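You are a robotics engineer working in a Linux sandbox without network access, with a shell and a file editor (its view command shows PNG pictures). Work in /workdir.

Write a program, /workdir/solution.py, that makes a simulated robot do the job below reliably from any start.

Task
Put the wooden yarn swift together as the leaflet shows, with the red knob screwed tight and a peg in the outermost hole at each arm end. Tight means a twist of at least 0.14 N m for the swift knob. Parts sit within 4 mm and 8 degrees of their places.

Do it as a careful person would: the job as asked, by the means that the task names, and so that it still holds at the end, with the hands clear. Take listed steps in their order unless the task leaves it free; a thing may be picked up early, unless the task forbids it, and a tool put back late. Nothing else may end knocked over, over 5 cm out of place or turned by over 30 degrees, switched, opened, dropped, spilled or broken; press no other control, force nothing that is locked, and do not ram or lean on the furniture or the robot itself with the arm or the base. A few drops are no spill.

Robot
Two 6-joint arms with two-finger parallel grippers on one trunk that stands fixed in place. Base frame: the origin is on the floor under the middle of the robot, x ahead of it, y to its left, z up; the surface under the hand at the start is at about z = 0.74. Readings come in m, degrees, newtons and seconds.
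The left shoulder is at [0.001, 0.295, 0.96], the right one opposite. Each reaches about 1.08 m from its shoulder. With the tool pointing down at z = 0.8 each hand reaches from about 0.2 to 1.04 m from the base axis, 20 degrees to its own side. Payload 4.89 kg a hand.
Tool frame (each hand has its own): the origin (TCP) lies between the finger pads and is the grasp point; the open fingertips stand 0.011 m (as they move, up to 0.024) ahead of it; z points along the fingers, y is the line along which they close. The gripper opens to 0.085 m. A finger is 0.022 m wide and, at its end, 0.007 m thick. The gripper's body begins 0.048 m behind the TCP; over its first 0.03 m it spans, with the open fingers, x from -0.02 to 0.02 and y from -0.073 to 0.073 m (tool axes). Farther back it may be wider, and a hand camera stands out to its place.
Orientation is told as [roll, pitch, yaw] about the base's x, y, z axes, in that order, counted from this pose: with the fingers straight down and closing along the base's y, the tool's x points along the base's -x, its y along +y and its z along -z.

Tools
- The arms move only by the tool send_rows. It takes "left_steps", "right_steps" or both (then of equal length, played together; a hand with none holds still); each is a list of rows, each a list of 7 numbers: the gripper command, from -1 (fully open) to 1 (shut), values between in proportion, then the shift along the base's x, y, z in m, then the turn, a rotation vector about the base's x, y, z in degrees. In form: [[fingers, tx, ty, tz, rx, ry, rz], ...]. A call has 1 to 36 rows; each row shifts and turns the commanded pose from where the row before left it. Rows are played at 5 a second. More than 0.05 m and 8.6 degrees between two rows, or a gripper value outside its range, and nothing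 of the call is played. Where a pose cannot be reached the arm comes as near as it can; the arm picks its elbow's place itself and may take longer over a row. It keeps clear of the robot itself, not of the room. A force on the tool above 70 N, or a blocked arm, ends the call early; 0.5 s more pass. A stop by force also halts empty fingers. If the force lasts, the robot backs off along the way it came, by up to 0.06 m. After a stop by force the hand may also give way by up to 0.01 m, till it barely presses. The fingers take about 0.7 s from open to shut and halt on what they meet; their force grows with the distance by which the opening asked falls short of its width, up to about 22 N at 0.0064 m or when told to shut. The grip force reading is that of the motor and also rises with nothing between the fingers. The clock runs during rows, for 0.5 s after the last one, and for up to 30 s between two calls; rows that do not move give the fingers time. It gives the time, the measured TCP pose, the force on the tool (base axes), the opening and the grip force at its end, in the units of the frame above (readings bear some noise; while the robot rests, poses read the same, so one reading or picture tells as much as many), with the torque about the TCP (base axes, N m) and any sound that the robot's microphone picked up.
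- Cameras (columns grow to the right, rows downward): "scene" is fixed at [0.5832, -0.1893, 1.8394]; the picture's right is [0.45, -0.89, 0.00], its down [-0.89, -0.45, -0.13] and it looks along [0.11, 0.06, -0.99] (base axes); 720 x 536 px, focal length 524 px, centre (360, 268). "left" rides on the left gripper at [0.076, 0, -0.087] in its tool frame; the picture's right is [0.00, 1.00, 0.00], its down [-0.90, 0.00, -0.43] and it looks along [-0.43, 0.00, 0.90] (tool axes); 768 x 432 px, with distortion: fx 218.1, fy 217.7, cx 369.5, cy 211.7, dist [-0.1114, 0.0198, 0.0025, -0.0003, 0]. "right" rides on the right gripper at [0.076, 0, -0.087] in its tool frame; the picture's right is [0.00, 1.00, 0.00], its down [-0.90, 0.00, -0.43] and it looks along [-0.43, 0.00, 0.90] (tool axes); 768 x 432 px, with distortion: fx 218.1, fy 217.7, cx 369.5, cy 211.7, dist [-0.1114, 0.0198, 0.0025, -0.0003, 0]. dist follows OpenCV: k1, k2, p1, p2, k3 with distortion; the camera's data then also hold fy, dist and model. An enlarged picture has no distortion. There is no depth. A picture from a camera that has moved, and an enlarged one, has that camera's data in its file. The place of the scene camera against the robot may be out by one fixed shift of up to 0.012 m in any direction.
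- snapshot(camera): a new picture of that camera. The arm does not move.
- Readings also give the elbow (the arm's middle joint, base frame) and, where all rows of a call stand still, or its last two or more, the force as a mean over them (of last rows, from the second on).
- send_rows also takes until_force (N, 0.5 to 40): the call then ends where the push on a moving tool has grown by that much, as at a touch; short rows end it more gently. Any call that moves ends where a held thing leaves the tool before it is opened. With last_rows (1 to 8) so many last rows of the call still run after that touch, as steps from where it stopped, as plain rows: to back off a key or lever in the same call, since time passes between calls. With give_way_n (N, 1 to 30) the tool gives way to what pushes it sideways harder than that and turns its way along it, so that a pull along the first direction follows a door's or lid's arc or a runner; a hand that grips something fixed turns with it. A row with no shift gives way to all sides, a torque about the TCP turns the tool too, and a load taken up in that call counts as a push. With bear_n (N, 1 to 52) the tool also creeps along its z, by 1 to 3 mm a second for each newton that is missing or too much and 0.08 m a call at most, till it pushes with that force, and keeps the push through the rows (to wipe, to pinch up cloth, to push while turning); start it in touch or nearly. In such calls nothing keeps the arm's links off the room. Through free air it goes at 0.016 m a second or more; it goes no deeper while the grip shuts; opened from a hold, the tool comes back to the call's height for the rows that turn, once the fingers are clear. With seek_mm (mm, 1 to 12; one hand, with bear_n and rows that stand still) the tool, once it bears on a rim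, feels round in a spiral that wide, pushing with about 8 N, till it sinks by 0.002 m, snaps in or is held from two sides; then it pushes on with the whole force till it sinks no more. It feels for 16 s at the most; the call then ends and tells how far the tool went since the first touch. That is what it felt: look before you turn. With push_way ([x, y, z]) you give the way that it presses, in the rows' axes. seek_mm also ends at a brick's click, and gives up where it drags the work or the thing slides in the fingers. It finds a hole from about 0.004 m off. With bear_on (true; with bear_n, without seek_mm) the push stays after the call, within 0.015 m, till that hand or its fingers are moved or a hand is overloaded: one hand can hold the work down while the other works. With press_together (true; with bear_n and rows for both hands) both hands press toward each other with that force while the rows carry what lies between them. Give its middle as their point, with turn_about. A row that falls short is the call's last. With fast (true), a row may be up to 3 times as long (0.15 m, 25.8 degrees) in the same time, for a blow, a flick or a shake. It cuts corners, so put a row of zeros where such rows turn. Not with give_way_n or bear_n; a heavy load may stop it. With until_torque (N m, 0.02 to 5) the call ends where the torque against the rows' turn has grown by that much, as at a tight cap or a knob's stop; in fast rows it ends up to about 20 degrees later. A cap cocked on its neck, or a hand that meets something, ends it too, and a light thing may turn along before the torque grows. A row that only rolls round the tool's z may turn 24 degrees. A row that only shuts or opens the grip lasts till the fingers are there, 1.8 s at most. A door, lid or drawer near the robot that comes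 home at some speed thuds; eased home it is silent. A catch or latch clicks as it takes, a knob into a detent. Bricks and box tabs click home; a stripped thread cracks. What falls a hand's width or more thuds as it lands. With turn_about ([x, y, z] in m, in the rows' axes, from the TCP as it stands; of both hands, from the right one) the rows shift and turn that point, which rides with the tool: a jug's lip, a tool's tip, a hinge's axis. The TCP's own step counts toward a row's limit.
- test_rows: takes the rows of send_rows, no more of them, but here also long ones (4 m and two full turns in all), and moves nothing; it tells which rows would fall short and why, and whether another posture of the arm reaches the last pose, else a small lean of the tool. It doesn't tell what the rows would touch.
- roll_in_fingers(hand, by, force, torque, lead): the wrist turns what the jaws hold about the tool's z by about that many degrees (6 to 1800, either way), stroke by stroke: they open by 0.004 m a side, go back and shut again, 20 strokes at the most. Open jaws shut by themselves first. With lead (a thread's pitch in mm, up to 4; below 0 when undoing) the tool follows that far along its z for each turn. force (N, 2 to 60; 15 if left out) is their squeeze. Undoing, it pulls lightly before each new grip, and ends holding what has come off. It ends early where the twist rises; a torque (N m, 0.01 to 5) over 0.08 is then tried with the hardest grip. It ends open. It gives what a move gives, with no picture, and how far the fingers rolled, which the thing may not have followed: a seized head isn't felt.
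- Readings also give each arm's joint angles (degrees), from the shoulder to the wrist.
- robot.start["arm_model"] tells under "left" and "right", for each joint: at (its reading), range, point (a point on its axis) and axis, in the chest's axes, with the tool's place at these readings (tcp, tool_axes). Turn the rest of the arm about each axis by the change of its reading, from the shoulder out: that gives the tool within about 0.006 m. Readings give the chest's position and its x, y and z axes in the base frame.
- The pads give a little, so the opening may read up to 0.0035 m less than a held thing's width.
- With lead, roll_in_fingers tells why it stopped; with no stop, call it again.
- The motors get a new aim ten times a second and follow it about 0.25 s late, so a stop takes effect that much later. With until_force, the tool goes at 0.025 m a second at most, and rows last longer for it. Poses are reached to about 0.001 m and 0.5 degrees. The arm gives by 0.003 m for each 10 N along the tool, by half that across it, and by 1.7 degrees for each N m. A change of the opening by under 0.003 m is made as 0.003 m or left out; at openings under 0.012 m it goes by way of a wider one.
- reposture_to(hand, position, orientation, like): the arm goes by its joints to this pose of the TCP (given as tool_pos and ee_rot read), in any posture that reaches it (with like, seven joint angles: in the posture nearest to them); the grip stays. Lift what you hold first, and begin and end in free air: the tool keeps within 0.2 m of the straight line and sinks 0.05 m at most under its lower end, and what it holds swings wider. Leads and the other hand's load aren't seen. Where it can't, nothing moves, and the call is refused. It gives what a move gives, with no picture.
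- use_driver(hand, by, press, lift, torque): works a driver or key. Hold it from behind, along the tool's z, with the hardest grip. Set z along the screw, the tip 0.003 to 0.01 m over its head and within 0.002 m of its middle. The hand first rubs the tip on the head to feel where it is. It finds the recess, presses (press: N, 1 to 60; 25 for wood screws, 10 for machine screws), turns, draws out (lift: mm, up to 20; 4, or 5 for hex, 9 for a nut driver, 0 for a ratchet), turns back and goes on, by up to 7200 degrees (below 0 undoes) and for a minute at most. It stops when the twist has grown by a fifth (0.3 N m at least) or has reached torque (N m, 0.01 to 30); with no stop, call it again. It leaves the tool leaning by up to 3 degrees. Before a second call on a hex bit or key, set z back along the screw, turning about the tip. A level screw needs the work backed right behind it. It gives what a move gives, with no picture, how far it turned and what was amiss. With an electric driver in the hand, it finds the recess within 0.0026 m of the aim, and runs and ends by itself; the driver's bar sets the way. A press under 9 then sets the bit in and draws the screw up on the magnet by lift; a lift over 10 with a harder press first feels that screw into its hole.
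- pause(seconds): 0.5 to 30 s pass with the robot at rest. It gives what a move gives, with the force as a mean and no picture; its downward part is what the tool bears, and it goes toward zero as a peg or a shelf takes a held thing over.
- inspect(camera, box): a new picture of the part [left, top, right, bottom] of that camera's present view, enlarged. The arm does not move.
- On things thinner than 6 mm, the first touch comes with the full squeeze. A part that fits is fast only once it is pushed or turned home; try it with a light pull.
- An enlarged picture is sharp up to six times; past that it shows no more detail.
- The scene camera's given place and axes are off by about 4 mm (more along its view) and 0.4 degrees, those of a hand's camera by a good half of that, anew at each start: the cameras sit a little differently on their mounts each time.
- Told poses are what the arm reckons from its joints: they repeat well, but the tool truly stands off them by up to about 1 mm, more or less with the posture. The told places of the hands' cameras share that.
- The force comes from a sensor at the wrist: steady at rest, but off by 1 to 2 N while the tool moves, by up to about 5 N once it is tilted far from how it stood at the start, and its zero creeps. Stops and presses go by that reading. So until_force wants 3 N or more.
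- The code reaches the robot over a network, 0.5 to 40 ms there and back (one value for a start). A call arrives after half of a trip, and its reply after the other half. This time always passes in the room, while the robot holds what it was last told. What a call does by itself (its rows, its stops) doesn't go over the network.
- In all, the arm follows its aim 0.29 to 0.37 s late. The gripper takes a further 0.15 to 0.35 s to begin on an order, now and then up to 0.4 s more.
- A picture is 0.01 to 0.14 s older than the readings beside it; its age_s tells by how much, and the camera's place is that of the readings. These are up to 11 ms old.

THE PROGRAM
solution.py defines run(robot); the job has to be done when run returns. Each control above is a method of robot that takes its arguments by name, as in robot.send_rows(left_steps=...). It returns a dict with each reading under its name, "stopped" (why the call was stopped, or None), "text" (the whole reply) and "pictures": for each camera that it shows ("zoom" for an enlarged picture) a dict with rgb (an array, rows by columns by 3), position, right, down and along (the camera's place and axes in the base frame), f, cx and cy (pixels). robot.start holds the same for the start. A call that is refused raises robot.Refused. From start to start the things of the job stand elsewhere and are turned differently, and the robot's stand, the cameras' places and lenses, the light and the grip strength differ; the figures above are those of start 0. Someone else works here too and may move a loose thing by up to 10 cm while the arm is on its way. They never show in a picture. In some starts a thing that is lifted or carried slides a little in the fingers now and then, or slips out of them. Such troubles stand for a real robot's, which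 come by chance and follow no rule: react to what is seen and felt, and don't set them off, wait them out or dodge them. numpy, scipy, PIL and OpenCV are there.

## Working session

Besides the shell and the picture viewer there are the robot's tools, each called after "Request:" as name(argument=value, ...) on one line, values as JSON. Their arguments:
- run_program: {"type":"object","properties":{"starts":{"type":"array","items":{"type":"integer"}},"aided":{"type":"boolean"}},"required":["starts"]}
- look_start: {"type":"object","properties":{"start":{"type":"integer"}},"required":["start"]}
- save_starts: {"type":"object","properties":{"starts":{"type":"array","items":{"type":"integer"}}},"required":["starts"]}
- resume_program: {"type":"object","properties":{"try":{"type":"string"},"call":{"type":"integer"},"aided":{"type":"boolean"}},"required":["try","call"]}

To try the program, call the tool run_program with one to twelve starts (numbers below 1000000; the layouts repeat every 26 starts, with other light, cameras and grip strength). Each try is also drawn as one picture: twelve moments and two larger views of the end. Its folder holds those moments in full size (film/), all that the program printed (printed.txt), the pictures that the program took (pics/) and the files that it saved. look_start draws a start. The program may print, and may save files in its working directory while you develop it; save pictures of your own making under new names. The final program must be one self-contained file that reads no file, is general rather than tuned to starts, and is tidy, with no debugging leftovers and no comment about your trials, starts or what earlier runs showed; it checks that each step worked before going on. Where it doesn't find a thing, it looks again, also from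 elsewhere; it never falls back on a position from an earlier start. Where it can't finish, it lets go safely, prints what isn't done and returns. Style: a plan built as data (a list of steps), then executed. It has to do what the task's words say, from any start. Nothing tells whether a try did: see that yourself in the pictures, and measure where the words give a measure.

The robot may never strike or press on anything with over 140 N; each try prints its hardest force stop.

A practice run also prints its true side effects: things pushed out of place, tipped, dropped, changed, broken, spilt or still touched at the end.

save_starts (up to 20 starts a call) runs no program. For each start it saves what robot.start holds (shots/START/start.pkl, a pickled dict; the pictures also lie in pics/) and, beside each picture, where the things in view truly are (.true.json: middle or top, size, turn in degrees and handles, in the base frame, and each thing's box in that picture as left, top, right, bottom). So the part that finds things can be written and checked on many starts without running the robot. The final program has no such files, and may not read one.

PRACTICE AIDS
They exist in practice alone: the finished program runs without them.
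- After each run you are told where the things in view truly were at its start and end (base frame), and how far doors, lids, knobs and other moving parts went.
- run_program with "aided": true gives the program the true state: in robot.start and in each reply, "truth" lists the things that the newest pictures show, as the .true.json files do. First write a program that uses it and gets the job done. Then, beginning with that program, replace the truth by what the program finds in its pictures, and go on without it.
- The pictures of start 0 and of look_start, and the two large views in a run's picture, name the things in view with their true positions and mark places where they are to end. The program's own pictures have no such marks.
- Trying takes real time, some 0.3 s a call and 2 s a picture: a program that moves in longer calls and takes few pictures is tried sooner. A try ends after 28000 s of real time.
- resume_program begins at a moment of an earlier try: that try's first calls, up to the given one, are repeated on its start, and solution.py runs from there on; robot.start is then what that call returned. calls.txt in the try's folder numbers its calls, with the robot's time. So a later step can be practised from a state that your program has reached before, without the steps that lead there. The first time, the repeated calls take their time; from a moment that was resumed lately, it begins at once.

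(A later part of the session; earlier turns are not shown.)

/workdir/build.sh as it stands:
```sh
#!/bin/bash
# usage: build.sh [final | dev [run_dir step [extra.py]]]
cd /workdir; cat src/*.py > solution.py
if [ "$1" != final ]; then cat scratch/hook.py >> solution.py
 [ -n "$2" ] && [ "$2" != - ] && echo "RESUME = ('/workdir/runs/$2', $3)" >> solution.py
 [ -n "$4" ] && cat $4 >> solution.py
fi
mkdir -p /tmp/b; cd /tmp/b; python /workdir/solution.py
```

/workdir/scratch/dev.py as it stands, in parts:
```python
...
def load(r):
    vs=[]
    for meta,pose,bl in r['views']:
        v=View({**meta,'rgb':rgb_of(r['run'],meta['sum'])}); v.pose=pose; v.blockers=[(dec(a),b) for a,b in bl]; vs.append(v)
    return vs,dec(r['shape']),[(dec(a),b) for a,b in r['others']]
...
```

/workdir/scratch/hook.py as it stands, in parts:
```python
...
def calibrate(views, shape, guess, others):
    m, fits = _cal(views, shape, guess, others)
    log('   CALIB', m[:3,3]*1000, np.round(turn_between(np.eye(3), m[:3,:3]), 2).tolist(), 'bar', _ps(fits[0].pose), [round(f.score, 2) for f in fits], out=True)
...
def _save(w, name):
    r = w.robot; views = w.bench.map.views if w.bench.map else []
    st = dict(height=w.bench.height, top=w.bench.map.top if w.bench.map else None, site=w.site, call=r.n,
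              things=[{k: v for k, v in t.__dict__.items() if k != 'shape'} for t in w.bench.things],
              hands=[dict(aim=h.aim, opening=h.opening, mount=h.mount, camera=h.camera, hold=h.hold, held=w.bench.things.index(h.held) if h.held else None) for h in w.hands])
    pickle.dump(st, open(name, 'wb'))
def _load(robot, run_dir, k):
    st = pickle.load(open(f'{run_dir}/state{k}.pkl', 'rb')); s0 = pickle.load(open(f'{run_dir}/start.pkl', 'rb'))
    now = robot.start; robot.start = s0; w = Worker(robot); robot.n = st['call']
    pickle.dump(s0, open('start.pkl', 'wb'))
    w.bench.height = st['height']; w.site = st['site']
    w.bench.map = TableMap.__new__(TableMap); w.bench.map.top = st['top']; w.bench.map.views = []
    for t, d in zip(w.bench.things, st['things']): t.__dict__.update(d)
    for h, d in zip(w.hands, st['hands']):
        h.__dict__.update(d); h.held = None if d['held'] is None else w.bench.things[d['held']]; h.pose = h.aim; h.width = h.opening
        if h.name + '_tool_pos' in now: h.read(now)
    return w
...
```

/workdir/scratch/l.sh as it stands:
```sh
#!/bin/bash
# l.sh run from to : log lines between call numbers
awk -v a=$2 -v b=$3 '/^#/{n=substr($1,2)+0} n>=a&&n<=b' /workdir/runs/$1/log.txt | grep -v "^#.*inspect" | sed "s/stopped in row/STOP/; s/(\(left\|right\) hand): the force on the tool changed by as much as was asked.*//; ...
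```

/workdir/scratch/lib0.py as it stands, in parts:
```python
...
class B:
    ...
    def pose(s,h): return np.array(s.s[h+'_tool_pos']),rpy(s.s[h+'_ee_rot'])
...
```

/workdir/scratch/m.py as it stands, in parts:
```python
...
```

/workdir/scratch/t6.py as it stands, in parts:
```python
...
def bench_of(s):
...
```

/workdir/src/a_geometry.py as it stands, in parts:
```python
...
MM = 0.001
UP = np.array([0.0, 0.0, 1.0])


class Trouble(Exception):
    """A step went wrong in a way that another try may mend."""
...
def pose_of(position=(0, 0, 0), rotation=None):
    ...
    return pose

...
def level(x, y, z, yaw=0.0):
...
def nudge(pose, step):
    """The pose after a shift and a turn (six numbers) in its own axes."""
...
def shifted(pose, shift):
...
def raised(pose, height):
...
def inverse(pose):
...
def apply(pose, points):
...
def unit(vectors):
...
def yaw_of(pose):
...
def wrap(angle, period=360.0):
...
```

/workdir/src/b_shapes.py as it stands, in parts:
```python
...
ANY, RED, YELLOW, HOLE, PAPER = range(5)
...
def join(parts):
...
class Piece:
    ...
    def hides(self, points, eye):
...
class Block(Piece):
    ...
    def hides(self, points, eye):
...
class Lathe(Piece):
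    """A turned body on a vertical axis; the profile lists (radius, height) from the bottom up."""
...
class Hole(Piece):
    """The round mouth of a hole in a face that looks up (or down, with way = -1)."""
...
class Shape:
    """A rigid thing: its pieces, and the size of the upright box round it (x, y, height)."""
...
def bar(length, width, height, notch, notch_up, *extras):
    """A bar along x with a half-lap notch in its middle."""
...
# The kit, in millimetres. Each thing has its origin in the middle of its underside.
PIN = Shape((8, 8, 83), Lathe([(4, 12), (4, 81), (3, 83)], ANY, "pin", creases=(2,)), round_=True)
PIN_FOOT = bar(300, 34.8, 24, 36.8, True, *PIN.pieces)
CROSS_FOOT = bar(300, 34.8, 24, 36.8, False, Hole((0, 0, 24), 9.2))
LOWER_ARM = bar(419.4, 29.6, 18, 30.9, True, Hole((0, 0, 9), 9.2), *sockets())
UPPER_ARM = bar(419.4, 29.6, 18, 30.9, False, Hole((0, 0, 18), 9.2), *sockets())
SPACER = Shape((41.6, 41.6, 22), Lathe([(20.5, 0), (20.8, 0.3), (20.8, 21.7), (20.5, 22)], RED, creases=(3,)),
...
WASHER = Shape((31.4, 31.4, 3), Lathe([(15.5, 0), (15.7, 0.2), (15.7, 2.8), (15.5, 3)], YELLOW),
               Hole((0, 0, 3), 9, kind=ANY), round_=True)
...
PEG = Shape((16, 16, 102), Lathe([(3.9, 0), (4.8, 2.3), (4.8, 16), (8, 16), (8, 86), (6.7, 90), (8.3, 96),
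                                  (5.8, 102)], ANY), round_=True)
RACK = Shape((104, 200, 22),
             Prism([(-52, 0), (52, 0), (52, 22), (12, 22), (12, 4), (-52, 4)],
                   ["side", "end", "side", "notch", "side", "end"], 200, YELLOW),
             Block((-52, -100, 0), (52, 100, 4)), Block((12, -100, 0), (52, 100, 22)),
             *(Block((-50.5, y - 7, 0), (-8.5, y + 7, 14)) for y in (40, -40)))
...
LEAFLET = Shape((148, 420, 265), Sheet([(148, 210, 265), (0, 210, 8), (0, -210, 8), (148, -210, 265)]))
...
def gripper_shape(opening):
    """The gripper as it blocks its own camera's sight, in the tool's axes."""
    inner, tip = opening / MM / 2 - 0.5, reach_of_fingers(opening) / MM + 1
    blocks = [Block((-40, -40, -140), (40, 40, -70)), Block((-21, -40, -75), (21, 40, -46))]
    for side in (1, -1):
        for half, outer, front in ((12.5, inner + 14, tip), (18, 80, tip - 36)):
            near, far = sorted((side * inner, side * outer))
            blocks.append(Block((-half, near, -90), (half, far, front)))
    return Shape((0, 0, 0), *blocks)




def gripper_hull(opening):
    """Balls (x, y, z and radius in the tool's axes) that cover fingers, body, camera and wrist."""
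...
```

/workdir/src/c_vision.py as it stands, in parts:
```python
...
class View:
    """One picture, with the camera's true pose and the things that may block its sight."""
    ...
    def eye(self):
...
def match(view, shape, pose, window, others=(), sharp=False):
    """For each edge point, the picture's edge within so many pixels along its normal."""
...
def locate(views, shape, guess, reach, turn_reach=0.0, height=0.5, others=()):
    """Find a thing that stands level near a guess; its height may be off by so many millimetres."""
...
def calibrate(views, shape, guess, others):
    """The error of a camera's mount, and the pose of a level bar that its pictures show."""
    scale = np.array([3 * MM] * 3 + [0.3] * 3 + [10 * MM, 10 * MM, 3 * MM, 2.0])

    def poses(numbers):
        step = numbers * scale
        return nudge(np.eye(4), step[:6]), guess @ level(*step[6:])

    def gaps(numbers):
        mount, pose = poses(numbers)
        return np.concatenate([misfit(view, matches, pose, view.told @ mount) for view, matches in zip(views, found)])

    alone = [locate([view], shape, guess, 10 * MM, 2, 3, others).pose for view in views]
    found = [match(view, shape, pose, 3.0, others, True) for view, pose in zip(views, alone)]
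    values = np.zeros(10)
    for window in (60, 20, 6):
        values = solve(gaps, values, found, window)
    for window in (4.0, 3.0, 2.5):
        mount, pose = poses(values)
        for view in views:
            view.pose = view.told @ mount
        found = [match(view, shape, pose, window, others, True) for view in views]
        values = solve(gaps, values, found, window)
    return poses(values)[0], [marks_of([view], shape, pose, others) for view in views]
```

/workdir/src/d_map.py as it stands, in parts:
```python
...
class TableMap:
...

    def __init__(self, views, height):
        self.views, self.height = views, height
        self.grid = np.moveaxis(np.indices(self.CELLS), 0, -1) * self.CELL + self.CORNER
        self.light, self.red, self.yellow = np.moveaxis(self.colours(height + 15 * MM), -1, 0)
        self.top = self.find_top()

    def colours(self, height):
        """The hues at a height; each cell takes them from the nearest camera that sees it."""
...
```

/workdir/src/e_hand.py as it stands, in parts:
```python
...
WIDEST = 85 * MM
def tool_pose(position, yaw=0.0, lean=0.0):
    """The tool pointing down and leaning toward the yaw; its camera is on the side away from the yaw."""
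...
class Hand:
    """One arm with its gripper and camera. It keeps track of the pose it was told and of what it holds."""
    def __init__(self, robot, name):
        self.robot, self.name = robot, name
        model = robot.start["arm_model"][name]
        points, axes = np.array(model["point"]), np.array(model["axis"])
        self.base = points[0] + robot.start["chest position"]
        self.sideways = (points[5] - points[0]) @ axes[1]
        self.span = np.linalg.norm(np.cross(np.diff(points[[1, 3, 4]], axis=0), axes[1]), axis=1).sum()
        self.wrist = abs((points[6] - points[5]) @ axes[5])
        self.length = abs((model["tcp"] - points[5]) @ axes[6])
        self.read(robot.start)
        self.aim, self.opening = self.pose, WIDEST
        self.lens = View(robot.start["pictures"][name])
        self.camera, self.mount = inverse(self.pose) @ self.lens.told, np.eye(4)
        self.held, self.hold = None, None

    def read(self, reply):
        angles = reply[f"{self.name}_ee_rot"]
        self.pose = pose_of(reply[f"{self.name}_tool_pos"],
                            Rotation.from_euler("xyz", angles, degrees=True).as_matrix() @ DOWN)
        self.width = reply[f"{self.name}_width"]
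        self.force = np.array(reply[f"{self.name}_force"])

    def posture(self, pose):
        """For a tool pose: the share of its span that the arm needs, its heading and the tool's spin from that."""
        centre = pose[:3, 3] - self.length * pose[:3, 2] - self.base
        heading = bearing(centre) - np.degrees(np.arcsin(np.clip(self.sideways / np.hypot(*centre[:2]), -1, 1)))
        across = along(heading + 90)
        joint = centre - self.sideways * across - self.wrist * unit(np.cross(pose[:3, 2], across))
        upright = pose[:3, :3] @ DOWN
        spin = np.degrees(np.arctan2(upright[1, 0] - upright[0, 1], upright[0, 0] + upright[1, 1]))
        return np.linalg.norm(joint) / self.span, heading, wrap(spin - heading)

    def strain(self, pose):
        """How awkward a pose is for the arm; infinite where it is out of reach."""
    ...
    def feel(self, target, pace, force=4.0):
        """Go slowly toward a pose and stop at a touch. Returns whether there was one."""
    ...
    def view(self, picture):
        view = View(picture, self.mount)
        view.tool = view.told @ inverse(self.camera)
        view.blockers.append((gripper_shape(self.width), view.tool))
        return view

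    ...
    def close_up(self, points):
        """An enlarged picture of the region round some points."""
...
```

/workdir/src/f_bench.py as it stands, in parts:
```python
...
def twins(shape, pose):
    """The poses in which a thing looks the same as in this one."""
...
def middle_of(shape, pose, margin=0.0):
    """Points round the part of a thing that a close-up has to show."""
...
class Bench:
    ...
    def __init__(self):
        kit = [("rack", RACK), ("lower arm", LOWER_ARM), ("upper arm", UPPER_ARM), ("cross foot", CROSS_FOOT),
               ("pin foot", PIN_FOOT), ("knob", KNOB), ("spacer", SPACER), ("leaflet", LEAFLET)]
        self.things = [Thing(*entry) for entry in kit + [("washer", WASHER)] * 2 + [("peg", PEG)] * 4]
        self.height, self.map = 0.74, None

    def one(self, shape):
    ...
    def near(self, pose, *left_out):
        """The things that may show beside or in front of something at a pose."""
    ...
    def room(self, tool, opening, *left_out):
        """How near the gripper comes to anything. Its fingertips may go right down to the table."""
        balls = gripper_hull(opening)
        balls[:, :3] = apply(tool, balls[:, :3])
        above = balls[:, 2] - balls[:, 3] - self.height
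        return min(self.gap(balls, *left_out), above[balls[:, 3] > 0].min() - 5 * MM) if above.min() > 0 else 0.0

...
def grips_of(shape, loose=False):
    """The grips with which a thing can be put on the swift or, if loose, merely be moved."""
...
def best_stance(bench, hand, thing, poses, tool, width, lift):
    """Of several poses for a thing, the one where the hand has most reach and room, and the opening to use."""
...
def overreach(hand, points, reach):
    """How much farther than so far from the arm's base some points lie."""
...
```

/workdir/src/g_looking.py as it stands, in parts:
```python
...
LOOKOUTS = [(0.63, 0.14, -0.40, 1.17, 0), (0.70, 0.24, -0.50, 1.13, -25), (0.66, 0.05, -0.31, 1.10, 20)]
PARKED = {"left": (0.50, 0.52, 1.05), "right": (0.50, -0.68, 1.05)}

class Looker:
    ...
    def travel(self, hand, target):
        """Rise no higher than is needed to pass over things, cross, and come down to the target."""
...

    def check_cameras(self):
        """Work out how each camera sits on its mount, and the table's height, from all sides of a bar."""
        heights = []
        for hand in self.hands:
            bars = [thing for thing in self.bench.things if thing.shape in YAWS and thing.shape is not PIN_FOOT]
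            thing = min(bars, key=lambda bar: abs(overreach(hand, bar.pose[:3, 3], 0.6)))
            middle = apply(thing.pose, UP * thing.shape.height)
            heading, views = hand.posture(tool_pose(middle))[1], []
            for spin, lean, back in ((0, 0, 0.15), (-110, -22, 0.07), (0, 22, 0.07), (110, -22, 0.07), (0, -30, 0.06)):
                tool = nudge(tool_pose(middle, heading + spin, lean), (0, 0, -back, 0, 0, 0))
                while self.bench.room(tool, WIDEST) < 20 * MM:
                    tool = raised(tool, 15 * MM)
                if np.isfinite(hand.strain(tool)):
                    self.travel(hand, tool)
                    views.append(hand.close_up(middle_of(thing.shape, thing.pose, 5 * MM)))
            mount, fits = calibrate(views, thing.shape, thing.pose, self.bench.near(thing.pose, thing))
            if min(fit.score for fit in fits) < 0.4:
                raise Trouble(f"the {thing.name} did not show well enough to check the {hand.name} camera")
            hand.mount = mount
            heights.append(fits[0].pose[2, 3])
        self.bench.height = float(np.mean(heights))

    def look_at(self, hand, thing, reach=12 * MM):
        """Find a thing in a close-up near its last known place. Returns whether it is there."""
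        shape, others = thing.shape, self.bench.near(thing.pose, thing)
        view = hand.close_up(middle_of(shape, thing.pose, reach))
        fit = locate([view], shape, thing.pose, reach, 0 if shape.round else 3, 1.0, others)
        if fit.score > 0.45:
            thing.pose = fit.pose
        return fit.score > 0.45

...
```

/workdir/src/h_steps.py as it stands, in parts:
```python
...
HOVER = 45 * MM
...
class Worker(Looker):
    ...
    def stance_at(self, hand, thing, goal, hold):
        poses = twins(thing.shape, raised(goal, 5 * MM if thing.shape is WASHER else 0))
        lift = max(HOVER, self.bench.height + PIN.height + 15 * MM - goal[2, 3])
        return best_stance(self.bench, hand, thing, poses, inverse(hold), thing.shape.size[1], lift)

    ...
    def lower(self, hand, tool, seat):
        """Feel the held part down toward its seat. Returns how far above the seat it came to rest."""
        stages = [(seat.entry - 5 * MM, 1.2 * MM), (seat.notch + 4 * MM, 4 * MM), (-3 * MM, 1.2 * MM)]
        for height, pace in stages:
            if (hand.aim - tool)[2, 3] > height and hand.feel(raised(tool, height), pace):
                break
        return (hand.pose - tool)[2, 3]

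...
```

```bash
cd /workdir && python - <<'EOF'
s=open('src/b_shapes.py').read()
s=s.replace('PIN = Shape((8, 8, 83), Lathe([(4, 12), (4, 81), (3, 83)], ANY','PIN = Shape((8, 8, 83.3), Lathe([(4, 12), (4, 81.5), (3, 83.3)], ANY')
s=s.replace("bar(300, 34.8, 24, 36.8, True","bar(300, 35.75, 24, 36.9, True").replace("bar(300, 34.8, 24, 36.8, False, Hole((0, 0, 24), 9.2))","bar(300, 35.75, 24, 36.9, False, Hole((0, 0, 24), 9.4))")
s=s.replace("bar(419.4, 29.6, 18, 30.9, True, Hole((0, 0, 9), 9.2)","bar(419.7, 29.8, 18, 30.8, True, Hole((0, 0, 9), 9.1)").replace("bar(419.4, 29.6, 18, 30.9, False, Hole((0, 0, 18), 9.2)","bar(419.7, 29.8, 18, 30.8, False, Hole((0, 0, 18), 9.1)")
s=s.replace("    return Shape((0, 0, 0), *blocks)\n\n\n\n\n","    return Shape((0, 0, 0), *blocks)\n\n\n")
open('src/b_shapes.py','w').write(s)
EOF
cat > scratch/t7.py <<'EOF'
exec(open('/workdir/scratch/dev.py').read())
s0=pickle.load(open('/workdir/runs/012_start4/start.pkl','rb'))
class R: start=s0
h=Hand(R,'left'); rng=np.random.default_rng(0)
pts=np.array([(x,y,z) for x in (-.03,0,.03) for y in (-.015,.015) for z in (0,)])
def tools(vs): 
    out=[]
    for spin,lean,u,v,r in vs:
        t=tool_pose((0,0,0),spin,lean); out.append(shifted(t,-apply(t@h.camera,unit(np.array([u,v,1.]))*r)))
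    return out
def cov(ts):
    n=len(ts); sg=np.array([3e-3]*3+[.3]*3+[.01,.01,.003,2]+[0.003]+[.00015]*3*n)
    def f(z):
        p=z*sg; o=[]
        for i,t in enumerate(ts):
            c=shifted(nudge(t@h.camera,p[:6]),p[11+3*i:14+3*i]); q=apply(inverse(c),apply(level(*p[6:10]),pts*(1+p[10]))); o.append((q[:,:2]/q[:,2:]).ravel()*0.16/0.0001)
        return np.concatenate(o)
    z=np.zeros(len(sg)); f0=f(z); J=np.stack([(f(z+e*1e-3)-f0)/1e-3 for e in np.eye(len(z))],1)
    return np.sqrt(np.diag(np.linalg.inv(J.T@J+np.eye(len(z)))))[:10]*sg[:10]*[1e3,1e3,1e3,1,1,1,1e3,1e3,1e3,1]
old=[nudge(tool_pose((0,0,0),s,l),(0,0,-b,0,0,0)) for s,l,b in ((0, 0, 0.15), (-110, -22, 0.07), (0, 22, 0.07), (110, -22, 0.07), (0, -30, 0.06))]
print('old',cov(old))
best=[]
opts=[(s,l,u,v,r) for s in (-100,0,100) for l in (-25,0,25) for u in (-0.8,0,0.8) for v in (-0.6,-0.3,0) for r in (0.15,0.2)]
ok=[]
for o in opts:
    t=tools([o])[0]; eye=(t@h.camera)[:3,3]; b=gripper_hull(WIDEST); z=apply(t,b[:,:3])[:,2]-b[:,3]
    if unit(eye)[2]>0.65 and z.min()>0.02 and not gripper_shape(WIDEST).hides(t,pts*1.2,eye).any(): ok.append(o)
print(len(ok))
for rep in range(3):
    cur=[ok[i] for i in rng.choice(len(ok),5)]; sc=lambda v:(lambda c:np.sum(c[[0,1,2,8]]**2)+np.sum((c[3:6]*2)**2))(cov(tools(v)))
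    for it in range(2):
        for k in range(5): cur=min(([*cur[:k],o,*cur[k+1:]] for o in ok),key=sc)
    print(sorted(cur),cov(tools(cur)))
EOF
python scratch/t7.py
```

```text
old [0.42 0.32 0.52 0.1  0.13 0.23 0.08 0.08 0.24 0.24]
102
[(-100, -25, -0.8, 0, 0.2), (-100, 25, 0.8, -0.6, 0.15), (0, -25, 0.8, 0, 0.2), (0, 25, -0.8, -0.6, 0.15), (0, 25, 0.8, -0.3, 0.15)] [0.13 0.18 0.16 0.05 0.03 0.04 0.1  0.11 0.18 0.04]
[(-100, -25, -0.8, 0, 0.2), (-100, 25, 0.8, -0.6, 0.15), (0, -25, 0.8, 0, 0.2), (0, 25, -0.8, -0.6, 0.15), (0, 25, 0.8, -0.3, 0.15)] [0.13 0.18 0.16 0.05 0.03 0.04 0.1  0.11 0.18 0.04]
[(-100, 0, 0.8, -0.6, 0.15), (0, -25, -0.8, 0, 0.2), (0, 25, -0.8, -0.6, 0.15), (100, -25, 0.8, 0, 0.2), (100, 25, 0.8, -0.6, 0.15)] [0.12 0.17 0.17 0.05 0.03 0.04 0.09 0.09 0.19 0.04]
```

```bash
cd /workdir && python - <<'EOF'
import re
def sub(f,*pairs):
    s=open('src/'+f).read()
    for a,b in pairs:
        assert a in s,(f,a)
        s=s.replace(a,b)
    open('src/'+f,'w').write(s)
sub('a_geometry.py',("UP = np.array([0.0, 0.0, 1.0])\n","UP = np.array([0.0, 0.0, 1.0])\nTABLE = 0.74\n"))
sub('e_hand.py',
("        self.read(robot.start)\n","        self.offset = np.zeros(3)\n        self.read(robot.start)\n"),
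('pose_of(reply[f"{self.name}_tool_pos"],','pose_of(reply[f"{self.name}_tool_pos"] + self.offset,'),
('        view = View(picture, self.mount)\n','        view = View({**picture, "position": picture["position"] + self.offset}, self.mount)\n'),
('    def posture(self, pose):','''    def correct(self, mount, shift):
        """Take over how the camera sits on its mount and how far the arm's reckoning is out."""
        self.mount, self.offset = mount, self.offset + shift
        self.pose, self.aim = shifted(self.pose, shift), shifted(self.aim, shift)

    def posture(self, pose):'''))
sub('c_vision.py',
('''    alone = [locate([view], shape, guess, 10 * MM, 2, 3, others).pose for view in views]
    found = [match(view, shape, pose, 3.0, others, True) for view, pose in zip(views, alone)]
''','''    alone = [max((locate([view], shape, raised(guess, lift), 10 * MM, 2, 3, others) for lift in (0, 5 * MM, -5 * MM)),
                 key=lambda fit: fit.score) for view in views]
    found = [match(view, shape, fit.pose, 3.0, others, True) for view, fit in zip(views, alone)]
    found = [matches._replace(strengths=matches.strengths * fit.score ** 2) for matches, fit in zip(found, alone)]
'''))
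s=open('src/g_looking.py').read()
a=s.index('    def check_cameras'); b=s.index('    def look_at')
s=s[:a]+'''    def check_camera(self, hand, thing):
        """Work out how a camera sits on its mount, and how high its arm takes the table to be, from views of a bar."""
        middle = apply(thing.pose, UP * thing.shape.height)
        heading, views = hand.posture(tool_pose(middle))[1], []
        for spin, lean, *sight, distance in CHECK_VIEWS:
            tool = tool_pose((0, 0, 0), heading + spin, lean)
            tool = shifted(tool, middle - apply(tool @ hand.camera, unit(np.array([*sight, 1])) * distance))
            while self.bench.room(tool, WIDEST) < 20 * MM:
                tool = raised(tool, 15 * MM)
            if np.isfinite(hand.strain(tool)):
                self.travel(hand, tool)
                views.append(hand.close_up(middle_of(thing.shape, thing.pose, 8 * MM)))
        mount, fits = calibrate(views, thing.shape, thing.pose, self.bench.near(thing.pose, thing))
        if sum(fit.score > 0.6 for fit in fits) < 4:
            raise Trouble(f"the {thing.name} did not show well enough to check the {hand.name} camera")
        hand.correct(mount, UP * (TABLE - fits[0].pose[2, 3]))

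    def check_cameras(self):
        bars = [self.bench.one(shape) for shape in (LOWER_ARM, UPPER_ARM, CROSS_FOOT)]
        for hand in self.hands:
            self.check_camera(hand, min(bars, key=lambda bar: abs(overreach(hand, bar.pose[:3, 3], 0.6))))

'''+s[b:]
s=s.replace('PARKED = {','''
# Views that show up a camera's mount: the tool's spin and lean, where in the picture the bar lies, and how far off.
CHECK_VIEWS = [(0, 0, 0, -0.3, 0.17), (-100, 0, 0.8, -0.6, 0.15), (0, -25, -0.8, 0, 0.2), (0, 25, -0.8, -0.6, 0.15),
               (100, 25, 0.8, -0.6, 0.15), (100, -25, 0.8, 0, 0.2)]

PARKED = {''')
open('src/g_looking.py','w').write(s)
sub('h_steps.py',
('''            if (hand.aim - tool)[2, 3] > height and hand.feel(raised(tool, height), pace):
                break
''','''            while (before := (hand.pose - tool)[2, 3]) > height and hand.feel(raised(tool, height), pace):
                left = (hand.pose - tool)[2, 3]
                if left > seat.entry - 1.5 * MM or left < 2 * MM or left > before - MM:
                    return left
'''))
import glob
for f in glob.glob('src/*.py'):
    s=open(f).read()
    s=s.replace("self.height, self.map = 0.74, None","self.map = None").replace("self.bench.height","TABLE").replace("bench.height","TABLE")
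    if f.endswith('f_bench.py'): s=s.replace("- self.height","- TABLE")
    if f.endswith('d_map.py'):
        s=s.replace("def __init__(self, views, height):\n        self.views, self.height = views, height","def __init__(self, views):\n        self.views = views").replace("self.colours(height + 15","self.colours(TABLE + 15").replace("self.height","TABLE")
    s=s.replace("for hand in self.hands], TABLE)","for hand in self.hands])")
    open(f,'w').write(s)
s=open('scratch/hook.py').read()
s=s.replace("height=w.bench.height, ","").replace("w.bench.height = st['height']; ","").replace("mount=h.mount,","mount=h.mount, offset=h.offset,")
open('scratch/hook.py','w').write(s)
EOF
grep -n "self.height" src/[d-i]*; ./build.sh dev
```

```text
(no output)
```

Request:
run_program(starts=[4])

```text
start 4: the program ran to its end; ended at 122 s after 67 calls; force stops 0; side effects: swift foot is still touched; picture: runs/019_start4/film.png
truly, at the start (base frame, m): 
truly, at the end (base frame, m): 
== 0 find the parts (call 0, t 0, real 0)
== 1 check the cameras (call 12, t 5.3, real 17)
   CALIB [-1.  -0.1  3. ] [0.22, -0.2, -0.1] bar [638.6 114.9 741.2] yaw 88.8 sl 0.0 [0.78, 0.92, 0.96, 0.94, 0.82, 0.86]
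   CALIB [-1.3 -1.9  4. ] [-0.08, -0.09, 0.13] bar [ 634.5 -350.2  740.8] yaw 96.7 sl 0.0 [0.8, 0.93, 0.92, 0.93, 1.0, 0.68]
== 2 make room (call 38, t 66.8, real 59)
== 3 set out the foot with the pin (call 38, t 66.8, real 59)
== 4 lay the cross foot over it (call 53, t 95.0, real 81)
Traceback (most recent call last):
  File "solution.py", line 1646, in run
    action(w, *details)
    ~~~~~~^^^^^^^^^^^^^
  File "solution.py", line 1509, in put_on
    hand = self.take_for(seat)
  File "solution.py", line 1397, in take_for
    self.lay(things[0], free_spots(self.bench, self.hands, things[0], self.site))
    ~~~~~~~~^^^^^^^^^^^^^^^^^^^^^^^^^^^^^^^^^^^^^^^^^^^^^^^^^^^^^^^^^^^^^^^^^^^^^
  File "solution.py", line 1366, in lay
    return self.put_down(way[0], spot)
           ~~~~~~~~~~~~~^^^^^^^^^^^^^^
  File "solution.py", line 1378, in put_down
    raise Trouble(f"something is in the way of the {thing.name}")
<run_path>.Trouble: something is in the way of the cross foot
```

```bash
cd /workdir && scratch/l.sh 019_start4 53 70 230;  python scratch/m.py 019_start4 2 768 $(ls runs/019_start4/f*jpg | tail -2 | sed 's/.*\/f0*\([0-9]*\)_.*/\1/')
```

```text
 fit57 PIN_FOOT #53 [782.2 -82.5 739.5] yaw -60.0 sl 0.0 d[-0.3 -0. -0.5] score 0.98 lip:1.00 notch:0.97 pin:0.96 side:1.00
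== 4 lay the cross foot over it (call 53, t 95.0, real 81)
 GRIP 0.0s None
 GRIP 0.0s ('left', 'cross foot', 'cost', 4.5, (1.3), 'open', 56, '[972.2 78.9 773.1] yaw 76.3 sl 20.0')
#54 t100.0 r 20r d[-300.1 -567.3 238.9] -> [499.2 -680.7 1049.8] [0.2, 0.5, -0.1] w50.4 F[0.2, 0.0, 0.3] T[0.0, 0.06, -0.01] e101.7
#55 t105.1 l 20r d[472.2 -441.1 -231.9] -> [970.8 77.7 818.2] [19.8, 0.0, -103.7] w56.3 F[0.1, 0.6, 0.0] T[-0.08, 0.02, -0.03] e30.1
 fit58 CROSS_FOOT #56 [970. 38.8 740.5] yaw 76.5 sl 0.0 d[-0.2 0.6 0.5] score 0.98 hole:1.00 notch:0.94 side:0.99
#57 t106.5 l 3r d[-0.8 -1.3 -9.5] -> [970.3 77. 808.7] [19.8, 0.0, -103.7] w56.3 F[0.2, 0.2, 0.6] T[-0.03, 0.06, 0.0] e30.4
#58 t108.9 l 9r d[0. 0. -35.] uf5 -> [970.6 76.8 774.2] [19.8, 0.0, -103.7] w56.3 F[0.9, 0.0, 0.3] T[0.01, 0.13, 0.01] e30.9
#59 t110.0 l 2r d[0. 0. 0.] -> [970.5 76.9 774.1] [19.8, 0.0, -103.7] w56.3 F[0.6, -0.1, 0.4] T[0.02, 0.1, 0.01] e30.9
#60 t111.0 l 2r d[0.9 0.6 0.6] -> [970.5 76.9 774.1] [19.8, 0.0, -103.7] w56.3 F[0.5, 0.0, 0.2] T[0.0, 0.07, 0.01] e30.9
#61 t112.0 l 2r d[0.9 0.6 0.6] -> [971.7 77.2 775.4] [19.8, 0.0, -103.7] w56.3 F[0.1, 0.2, 0.3] T[-0.03, 0.03, -0.04] e30.3
#62 t113.3 l 1r d[0. 0. 0.] -> [972.1 77.7 777.4] [19.9, 0.1, -103.7] w38.3 F[1.0, 0.5, 3.7] T[0.01, 0.08, -0.01] e30.3
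#63 t114.7 l 4r d[0. 0. 15.] -> [971.6 77.8 789.8] [19.8, 0.1, -103.7] w37.6 F[0.6, 0.0, -1.7] T[0.05, 0.07, -0.02] e30.4
#64 t118.7 l 16r d[-111.8 214. -4.9] -> [860.3 291.3 784.8] [-0.1, 0.2, -30.2] w37.6 F[-0.2, 0.0, -1.2] T[0.03, 0.04, 0.0] e61.1
 fit59 CROSS_FOOT #65 [891.1 273. 751.4] yaw -30.4 sl 2.6 d[-1.9 0.6 -4.2] score 0.44 hole:0.23 side:0.65
 fit60 CROSS_FOOT #65 [883.6 276.3 755.1] yaw -30.4 sl 1.7 d[1.2 -0.6 -0.6] score 0.51 hole:0.32 side:0.70
 HOLD True [-27.9 -1.4 28.2] [0.1 -2. 0.2]
#66 t120.0 l 3r d[10.3 -4.5 1.5] -> [870.9 286.7 786.2] [-0.1, 1.8, -30.2] w37.6 F[-1.0, 0.2, -1.8] T[-0.02, -0.09, -0.01] e56.0
#67 t121.9 l 14r d[0. 0. -20.] uf4.0 -> [871.1 286.8 781.9] [-0.1, 2.0, -30.3] w37.6 F[-1.0, 0.1, 0.1] T[-0.04, -0.18, -0.01] STOP 6 
Traceback (most recent call last):
 File "solution.py", line 1646, in run
 action(w, *details)
 ~~~~~~^^^^^^^^^^^^^
 File "solution.py", line 1509, in put_on
 hand = self.take_for(seat)
 File "solution.py", line 1397, in take_for
 self.lay(things[0], free_spots(self.bench, self.hands, things[0], self.site))
 ~~~~~~~~^^^^^^^^^^^^^^^^^^^^^^^^^^^^^^^^^^^^^^^^^^^^^^^^^^^^^^^^^^^^^^^^^^^^^
 File "solution.py", line 1366, in lay
 return self.put_down(way[0], spot)
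 ~~~~~~~~~~~~~^^^^^^^^^^^^^^
 File "solution.py", line 1378, in put_down
 raise Trouble(f"something is in the way of the {thing.name}")
<run_path>.Trouble: something is in the way of the cross foot
```

View /workdir/scratch/a.png

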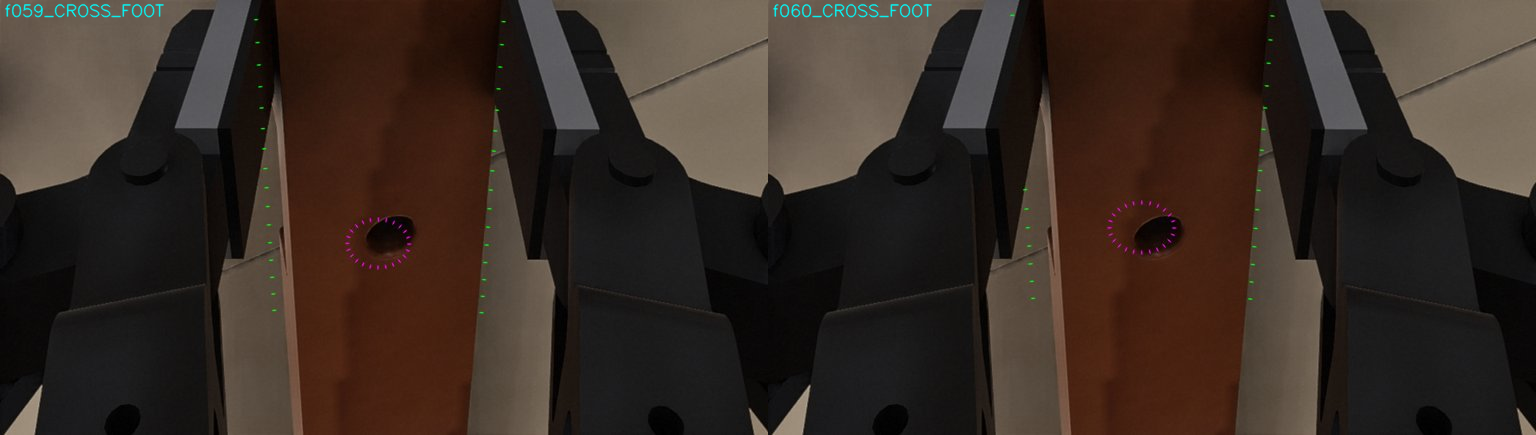

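```bash
cd /workdir && cat scratch/t6.py; python - <<'EOF'
import pickle
d=pickle.load(open('/workdir/data/survey/4.pkl','rb')); print(type(d), d.keys() if hasattr(d,'keys') else len(d))
EOF
```

```text
exec(open('/workdir/scratch/t4.py').read().split("if __name__")[0])
class R: pass
ims=[]
def bench_of(s):
    r=R(); r.start=pickle.load(open(f'shots/{s}/start.pkl','rb'))
    hands=[Hand(r,h) for h in ('left','right')]
    res=pickle.load(open(f'data/survey/{s}.pkl','rb'))
    b=Bench(); b.height=0.7405; b.map=TableMap([sview(s,h) for h in ('left','right')],0.7405)
    for k,sh in dict(rack=RACK,upper=UPPER_ARM,lower=LOWER_ARM,cross=CROSS_FOOT,pin=PIN_FOOT,knob=KNOB,spacer=SPACER,leaflet=LEAFLET).items():
        p=res[k]; b.one(sh).pose=level(p[0,3],p[1,3],b.height,yaw_of(p))
    for sh,pl in ((PEG,RACK_PEGS),(WASHER,RACK_WASHERS)):
        for t,p in zip([t for t in b.things if t.shape is sh],pl): t.pose=b.one(RACK).pose@p; t.racked=True
    return b,hands
if __name__=='__main__':
  for s in range(26):
    b,hands=bench_of(s); M=b.map; t=time.time()
    sites=choose_site(b,hands); site,bl=sites[0]
    spots=[free_spots(b,hands,x,site) for x in bl]
    print(s,len(sites),site[:2,3]*1000,round(yaw_of(site)),[x.name for x in bl],[len(x) for x in spots],'moved',round(apart(site,b.one(PIN_FOOT).pose),3),f'{time.time()-t:.1f}s')
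    o=np.clip(np.exp(np.dstack([M.light+(2*M.red+M.yellow)/3,M.light+(M.yellow-M.red)/3,M.light-(M.red+2*M.yellow)/3]))*160,0,255).astype(np.uint8).copy()
    c=lambda P:((np.array(P)[...,:2]-M.CORNER)/M.CELL)[...,::-1].round().astype(np.int32)
    items=[(sh,site@level(0,0,0,y),(0,255,0) if i<2 else (0,128,255)) for i,(sh,y) in enumerate(YAWS.items())]+[(x.shape,sp[0],(255,0,255)) for x,sp in zip(bl,spots) if sp]
    for sh,p,col in items:
        cv2.polylines(o,[c(apply(p,np.array([[1,1,0],[1,-1,0],[-1,-1,0],[-1,1,0]])*sh.size/2))],True,col,2)
    o=o[::-1,::-1][60:320,50:550].copy(); cv2.putText(o,str(s),(5,25),0,0.8,(0,255,255),2); ims.append(cv2.resize(o,None,fx=0.7,fy=0.7,interpolation=cv2.INTER_AREA))
  sheet(ims,5,'scratch/a.png')
<class 'dict'> dict_keys(['top', 'leaflet', 'rack', 'upper', 'lower', 'cross', 'pin', 'knob', 'spacer'])
```

```bash
cd /workdir && sed -i 's/b.height=0.7405; //; s/,0.7405)/)/; s/b.height/TABLE/' scratch/t6.py && cat > scratch/t8.py <<'EOF'
exec(open('/workdir/scratch/t6.py').read().split("if __name__=='__main__':\n  for s")[0])
for s in range(26):
    b,hands=bench_of(s); out=[]
    for t in b.things:
        if t.shape in (RACK,LEAFLET): continue
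        best=(np.inf,)
        for loose in (False,True):
            for g in grips_of(t.shape,loose):
                for h in hands:
                    st=best_stance(b,h,t,twins(t.shape,t.pose),g.tool,g.width,0.07 if t.shape is PEG else HOVER)
                    best=min(best,(g.cost+st.cost,h.name[0],g,loose),key=lambda e:e[0])
            if np.isfinite(best[0]): break
        if not np.isfinite(best[0]): out.append(f'{t.name}:NONE'); continue
        z=best[2].tool[:3,2]; p,r=np.degrees(np.arcsin(z[0])),np.degrees(np.arcsin(z[1]))
        if abs(p)>1 or abs(r)>1 or best[0]>3: out.append(f'{t.name}:{best[1]} p{p:.0f} r{r:.0f} c{best[0]:.1f}{"L" if best[3] else ""}')
    print(s,' | '.join(out))
EOF
python scratch/t8.py; python scratch/t6.py
```

```text
0 cross foot:l p-12 r0 c4.5 | spacer:r p10 r0 c0.8
1 cross foot:l p0 r20 c5.0L
2 spacer:l p35 r0 c2.9
3 cross foot:l p0 r20 c5.0L
4 cross foot:l p0 r20 c6.0L
5 
6 cross foot:l p0 r-20 c5.1L | pin foot:r p0 r0 c4.2
7 cross foot:l p-12 r0 c1.8 | spacer:NONE
8 cross foot:l p0 r-28 c6.0L | knob:l p10 r0 c0.8L | peg:r p10 r0 c2.1 | peg:r p10 r0 c1.4 | peg:r p10 r0 c1.3
9 cross foot:NONE | pin foot:r p12 r0 c1.0 | spacer:r p10 r0 c0.8 | peg:r p18 r0 c2.3 | peg:r p10 r0 c1.3 | peg:r p10 r0 c1.1
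10 
11 
12 cross foot:l p0 r-28 c9.9L
13 
14 
15 cross foot:l p0 r12 c4.1L
16 cross foot:l p-12 r0 c5.1
17 cross foot:l p0 r12 c4.1L | spacer:r p10 r0 c0.8
18 cross foot:l p0 r-20 c5.1L
19 cross foot:l p-12 r0 c6.5
20 cross foot:l p0 r20 c5.6L
21 cross foot:l p-12 r0 c3.6
22 
23 cross foot:l p0 r-12 c4.1L
24 
25 cross foot:l p-12 r0 c1.8
0 40 [ 745.  -112.5] 68 ['lower arm'] [10] moved 0.04 0.5s
1 40 [ 715.  -142.5] 135 ['spacer'] [10] moved 0.189 0.3s
2 40 [ 717.5 -120. ] 135 ['lower arm'] [10] moved 0.181 0.4s
3 40 [ 752.5 -127.5] 45 ['lower arm'] [10] moved 0.171 0.3s
4 40 [782.5 -80. ] 120 [] [] moved 0.156 0.3s
5 40 [725.  -92.5] 128 ['lower arm'] [10] moved 0.167 0.4s
6 40 [742.5   0. ] 90 ['lower arm'] [10] moved 0.319 0.4s
7 40 [735. -80.] 120 ['lower arm'] [10] moved 0.161 0.4s
8 10 [802.5 -10. ] 45 ['lower arm', 'knob'] [7, 10] moved 0.204 0.3s
9 10 [802.5 -40. ] 45 ['lower arm', 'spacer'] [10, 10] moved 0.307 0.3s
10 40 [ 717.5 -102.5] 135 ['lower arm'] [10] moved 0.252 0.4s
11 40 [722.5 -55. ] 128 ['lower arm'] [10] moved 0.093 0.4s
12 40 [775.   37.5] 135 ['lower arm', 'knob'] [10, 10] moved 0.216 0.3s
13 40 [ 715. -140.] 135 ['upper arm'] [10] moved 0.147 0.4s
14 40 [705.   87.5] 45 ['lower arm'] [10] moved 0.354 0.4s
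15 40 [785.  -62.5] 112 [] [] moved 0.177 0.3s
16 40 [722.5  20. ] 135 ['lower arm'] [10] moved 0.12 0.4s
17 40 [ 735.  -102.5] 120 ['lower arm'] [10] moved 0.214 0.4s
18 40 [737.5 -17.5] 142 ['lower arm'] [10] moved 0.306 0.4s
19 40 [742.5 -82.5] 135 ['lower arm'] [10] moved 0.171 0.3s
20 40 [787.5 -35. ] 45 [] [] moved 0.128 0.3s
21 40 [775.  -32.5] 135 [] [] moved 0.123 0.3s
22 40 [ 742.5 -102.5] 98 ['spacer'] [10] moved 0.067 0.3s
23 40 [ 737.5 -147.5] 68 [] [] moved 0.11 0.3s
24 40 [725.  112.5] 135 ['lower arm'] [10] moved 0.423 0.4s
25 40 [745. -80.] 112 ['lower arm'] [10] moved 0.15 0.4s
```

View /workdir/scratch/a.png

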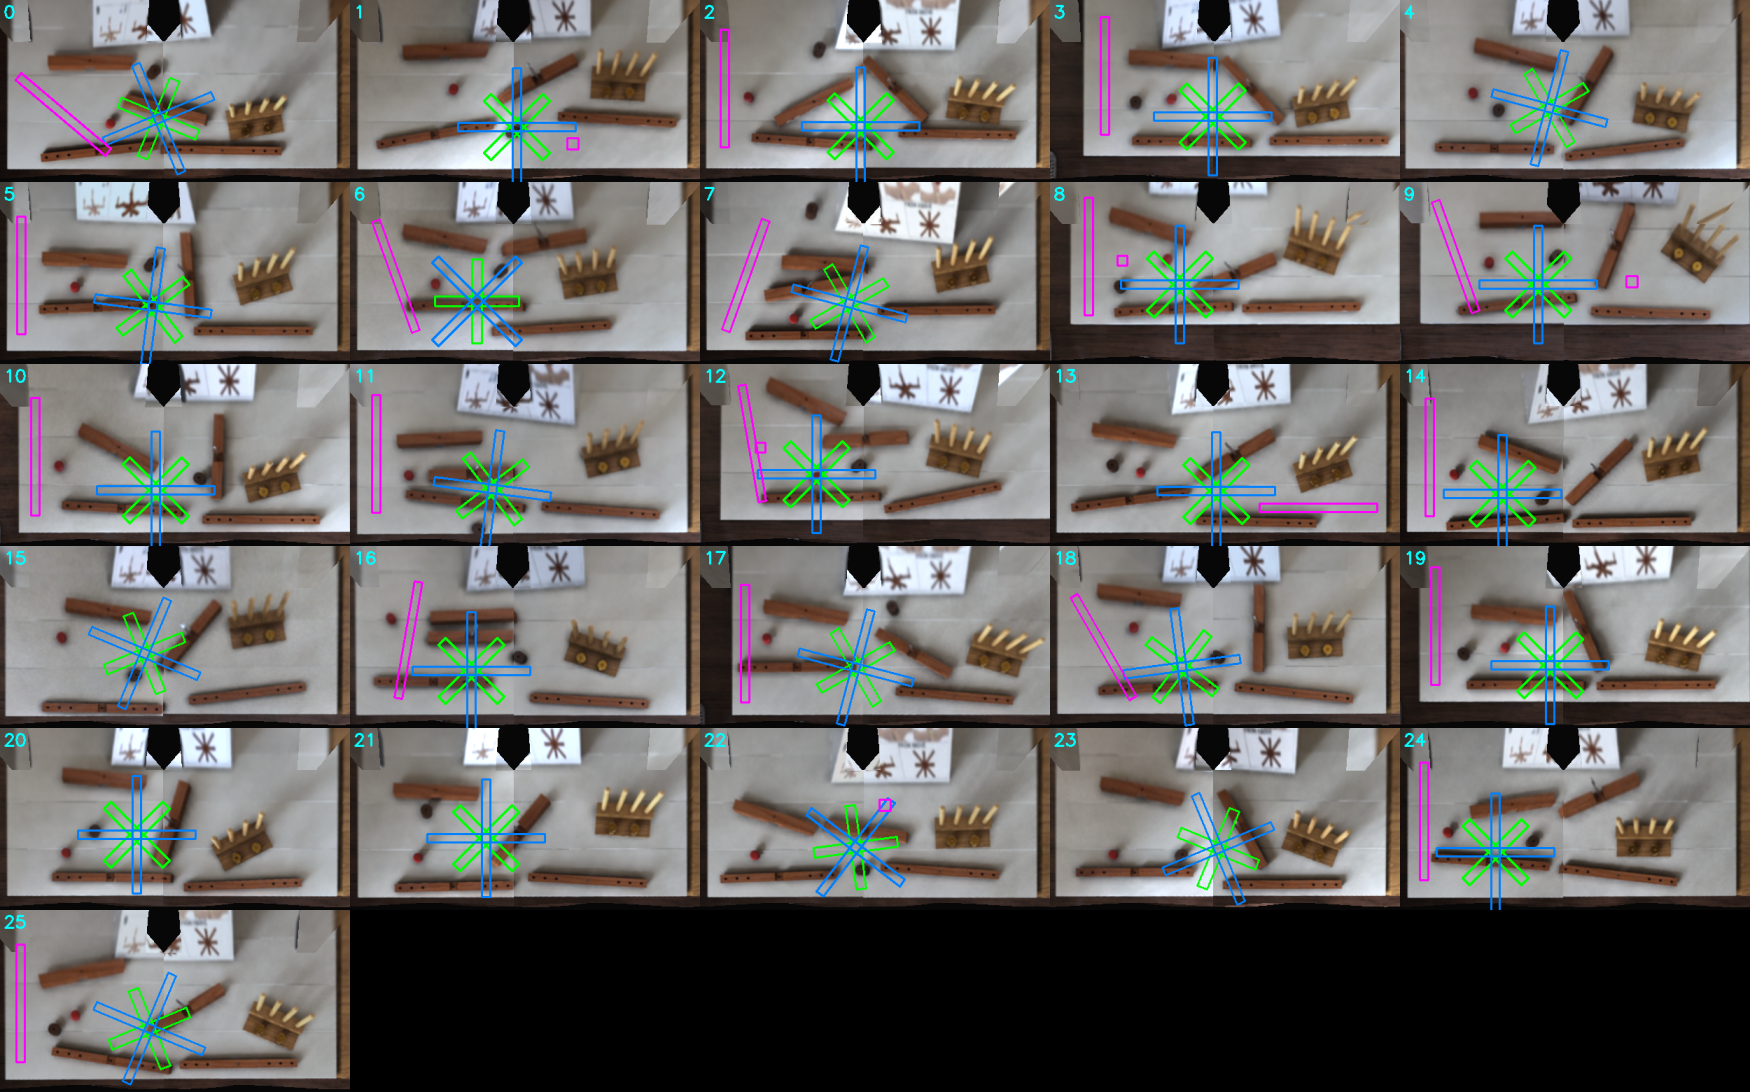

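```bash
cd /workdir && cat > scratch/t9.py <<'EOF'
exec(open('/workdir/scratch/t6.py').read().split("if __name__=='__main__':\n  for s")[0])
for s in range(26):
    b,hands=bench_of(s); out=[]
    for t in b.things:
        if t.shape in (RACK,LEAFLET,PEG,WASHER): continue
        h=min(hands,key=lambda h:overreach(h,t.pose[:3,3],0)); d=overreach(h,t.pose[:3,3],0)
        if d>0.9:
            hd=h.posture(tool_pose(t.pose[:3,3]))[1]
            ends=[] if t.shape.round else [min(overreach(g,apply(t.pose,(x,0,0)),0) for g in hands) for x in (-0.135,0.135)]
            out.append(f'{t.name} {h.name[0]} {t.pose[:2,3]*1000} d{d*1000:.0f} ang{wrap(yaw_of(t.pose)-hd,180):.0f} ends{np.array(ends)*1000}')
    print(s,f'front {b.map.top[0]:.3f}',' | '.join(out))
h=hands[0]
for lean in (0,12,20,24,28,35,45,55,65):
    r=0.8
    while h.posture(tool_pose((0.06+r,0.42,0.765),np.degrees(np.arcsin(0.134/r)),lean))[0]<0.994: r+=0.001
    print(lean,round(r,3),end='; ')
EOF
python scratch/t9.py
```

```text
0 front 0.565 cross foot l [945.64 131.64] d932 ang-80 ends[979.14 898.57] | spacer r [916.64 -98.77] d915 ang-12 ends[]
1 front 0.565 cross foot l [986.6  113.98] d976 ang-77 ends[1013.55  937.07]
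2 front 0.568 spacer l [992.29  27.32] d1011 ang15 ends[]
3 front 0.613 cross foot l [956.11  22.38] d981 ang-78 ends[938.95 943.13]
4 front 0.562 cross foot l [971.91  38.58] d988 ang-89 ends[938.94 976.66]
5 front 0.565 
6 front 0.562 cross foot l [965.83 115.34] d956 ang90 ends[968.75 946.68] | pin foot r [ 952.93 -240.32] d911 ang-83 ends[917.46 924.44]
7 front 0.565 cross foot l [876.38  11.07] d913 ang-75 ends[862.5  867.17] | spacer l [1067.3    54.59] d1072 ang13 ends[]
8 front 0.662 cross foot l [1009.98   95.73] d1004 ang84 ends[ 988.83 1008.75] | knob l [891.83  34.84] d917 ang16 ends[]
9 front 0.662 cross foot l [1034.32   18.86] d1054 ang-74 ends[1022.49 1007.92]
10 front 0.568 
11 front 0.562 
12 front 0.615 cross foot l [1033.63   74.81] d1033 ang77 ends[ 989.1  1054.91]
13 front 0.565 
14 front 0.565 
15 front 0.565 cross foot l [935.16  68.65] d943 ang-85 ends[924.62 922.65]
16 front 0.562 cross foot l [916.93  16.21] d947 ang-71 ends[913.52 892.91]
17 front 0.565 cross foot l [931.66  76.48] d937 ang-85 ends[925.4  916.07] | spacer r [ 947.94 -235.21] d907 ang-3 ends[]
18 front 0.568 cross foot l [990.62 134.96] d973 ang-88 ends[1005.42  959.  ]
19 front 0.613 cross foot l [922.22  47.57] d939 ang-80 ends[913.   905.98]
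20 front 0.568 cross foot l [987.96  82.33] d988 ang-83 ends[987.04 961.92]
21 front 0.565 cross foot l [940.3 146.3] d922 ang-84 ends[964.91 897.46]
22 front 0.562 
23 front 0.568 cross foot l [943.5  124.69] d932 ang89 ends[952.23 923.37]
24 front 0.565 cross foot l [890.75  54.12] d908 ang-66 ends[917.86 842.03]
25 front 0.565 cross foot l [942.72 161.32] d920 ang-71 ends[989.53 865.74]
0 0.921; 12 0.97; 20 0.998; 24 1.011; 28 1.023; 35 1.04; 45 1.057; 55 1.065; 65 1.062; 
```

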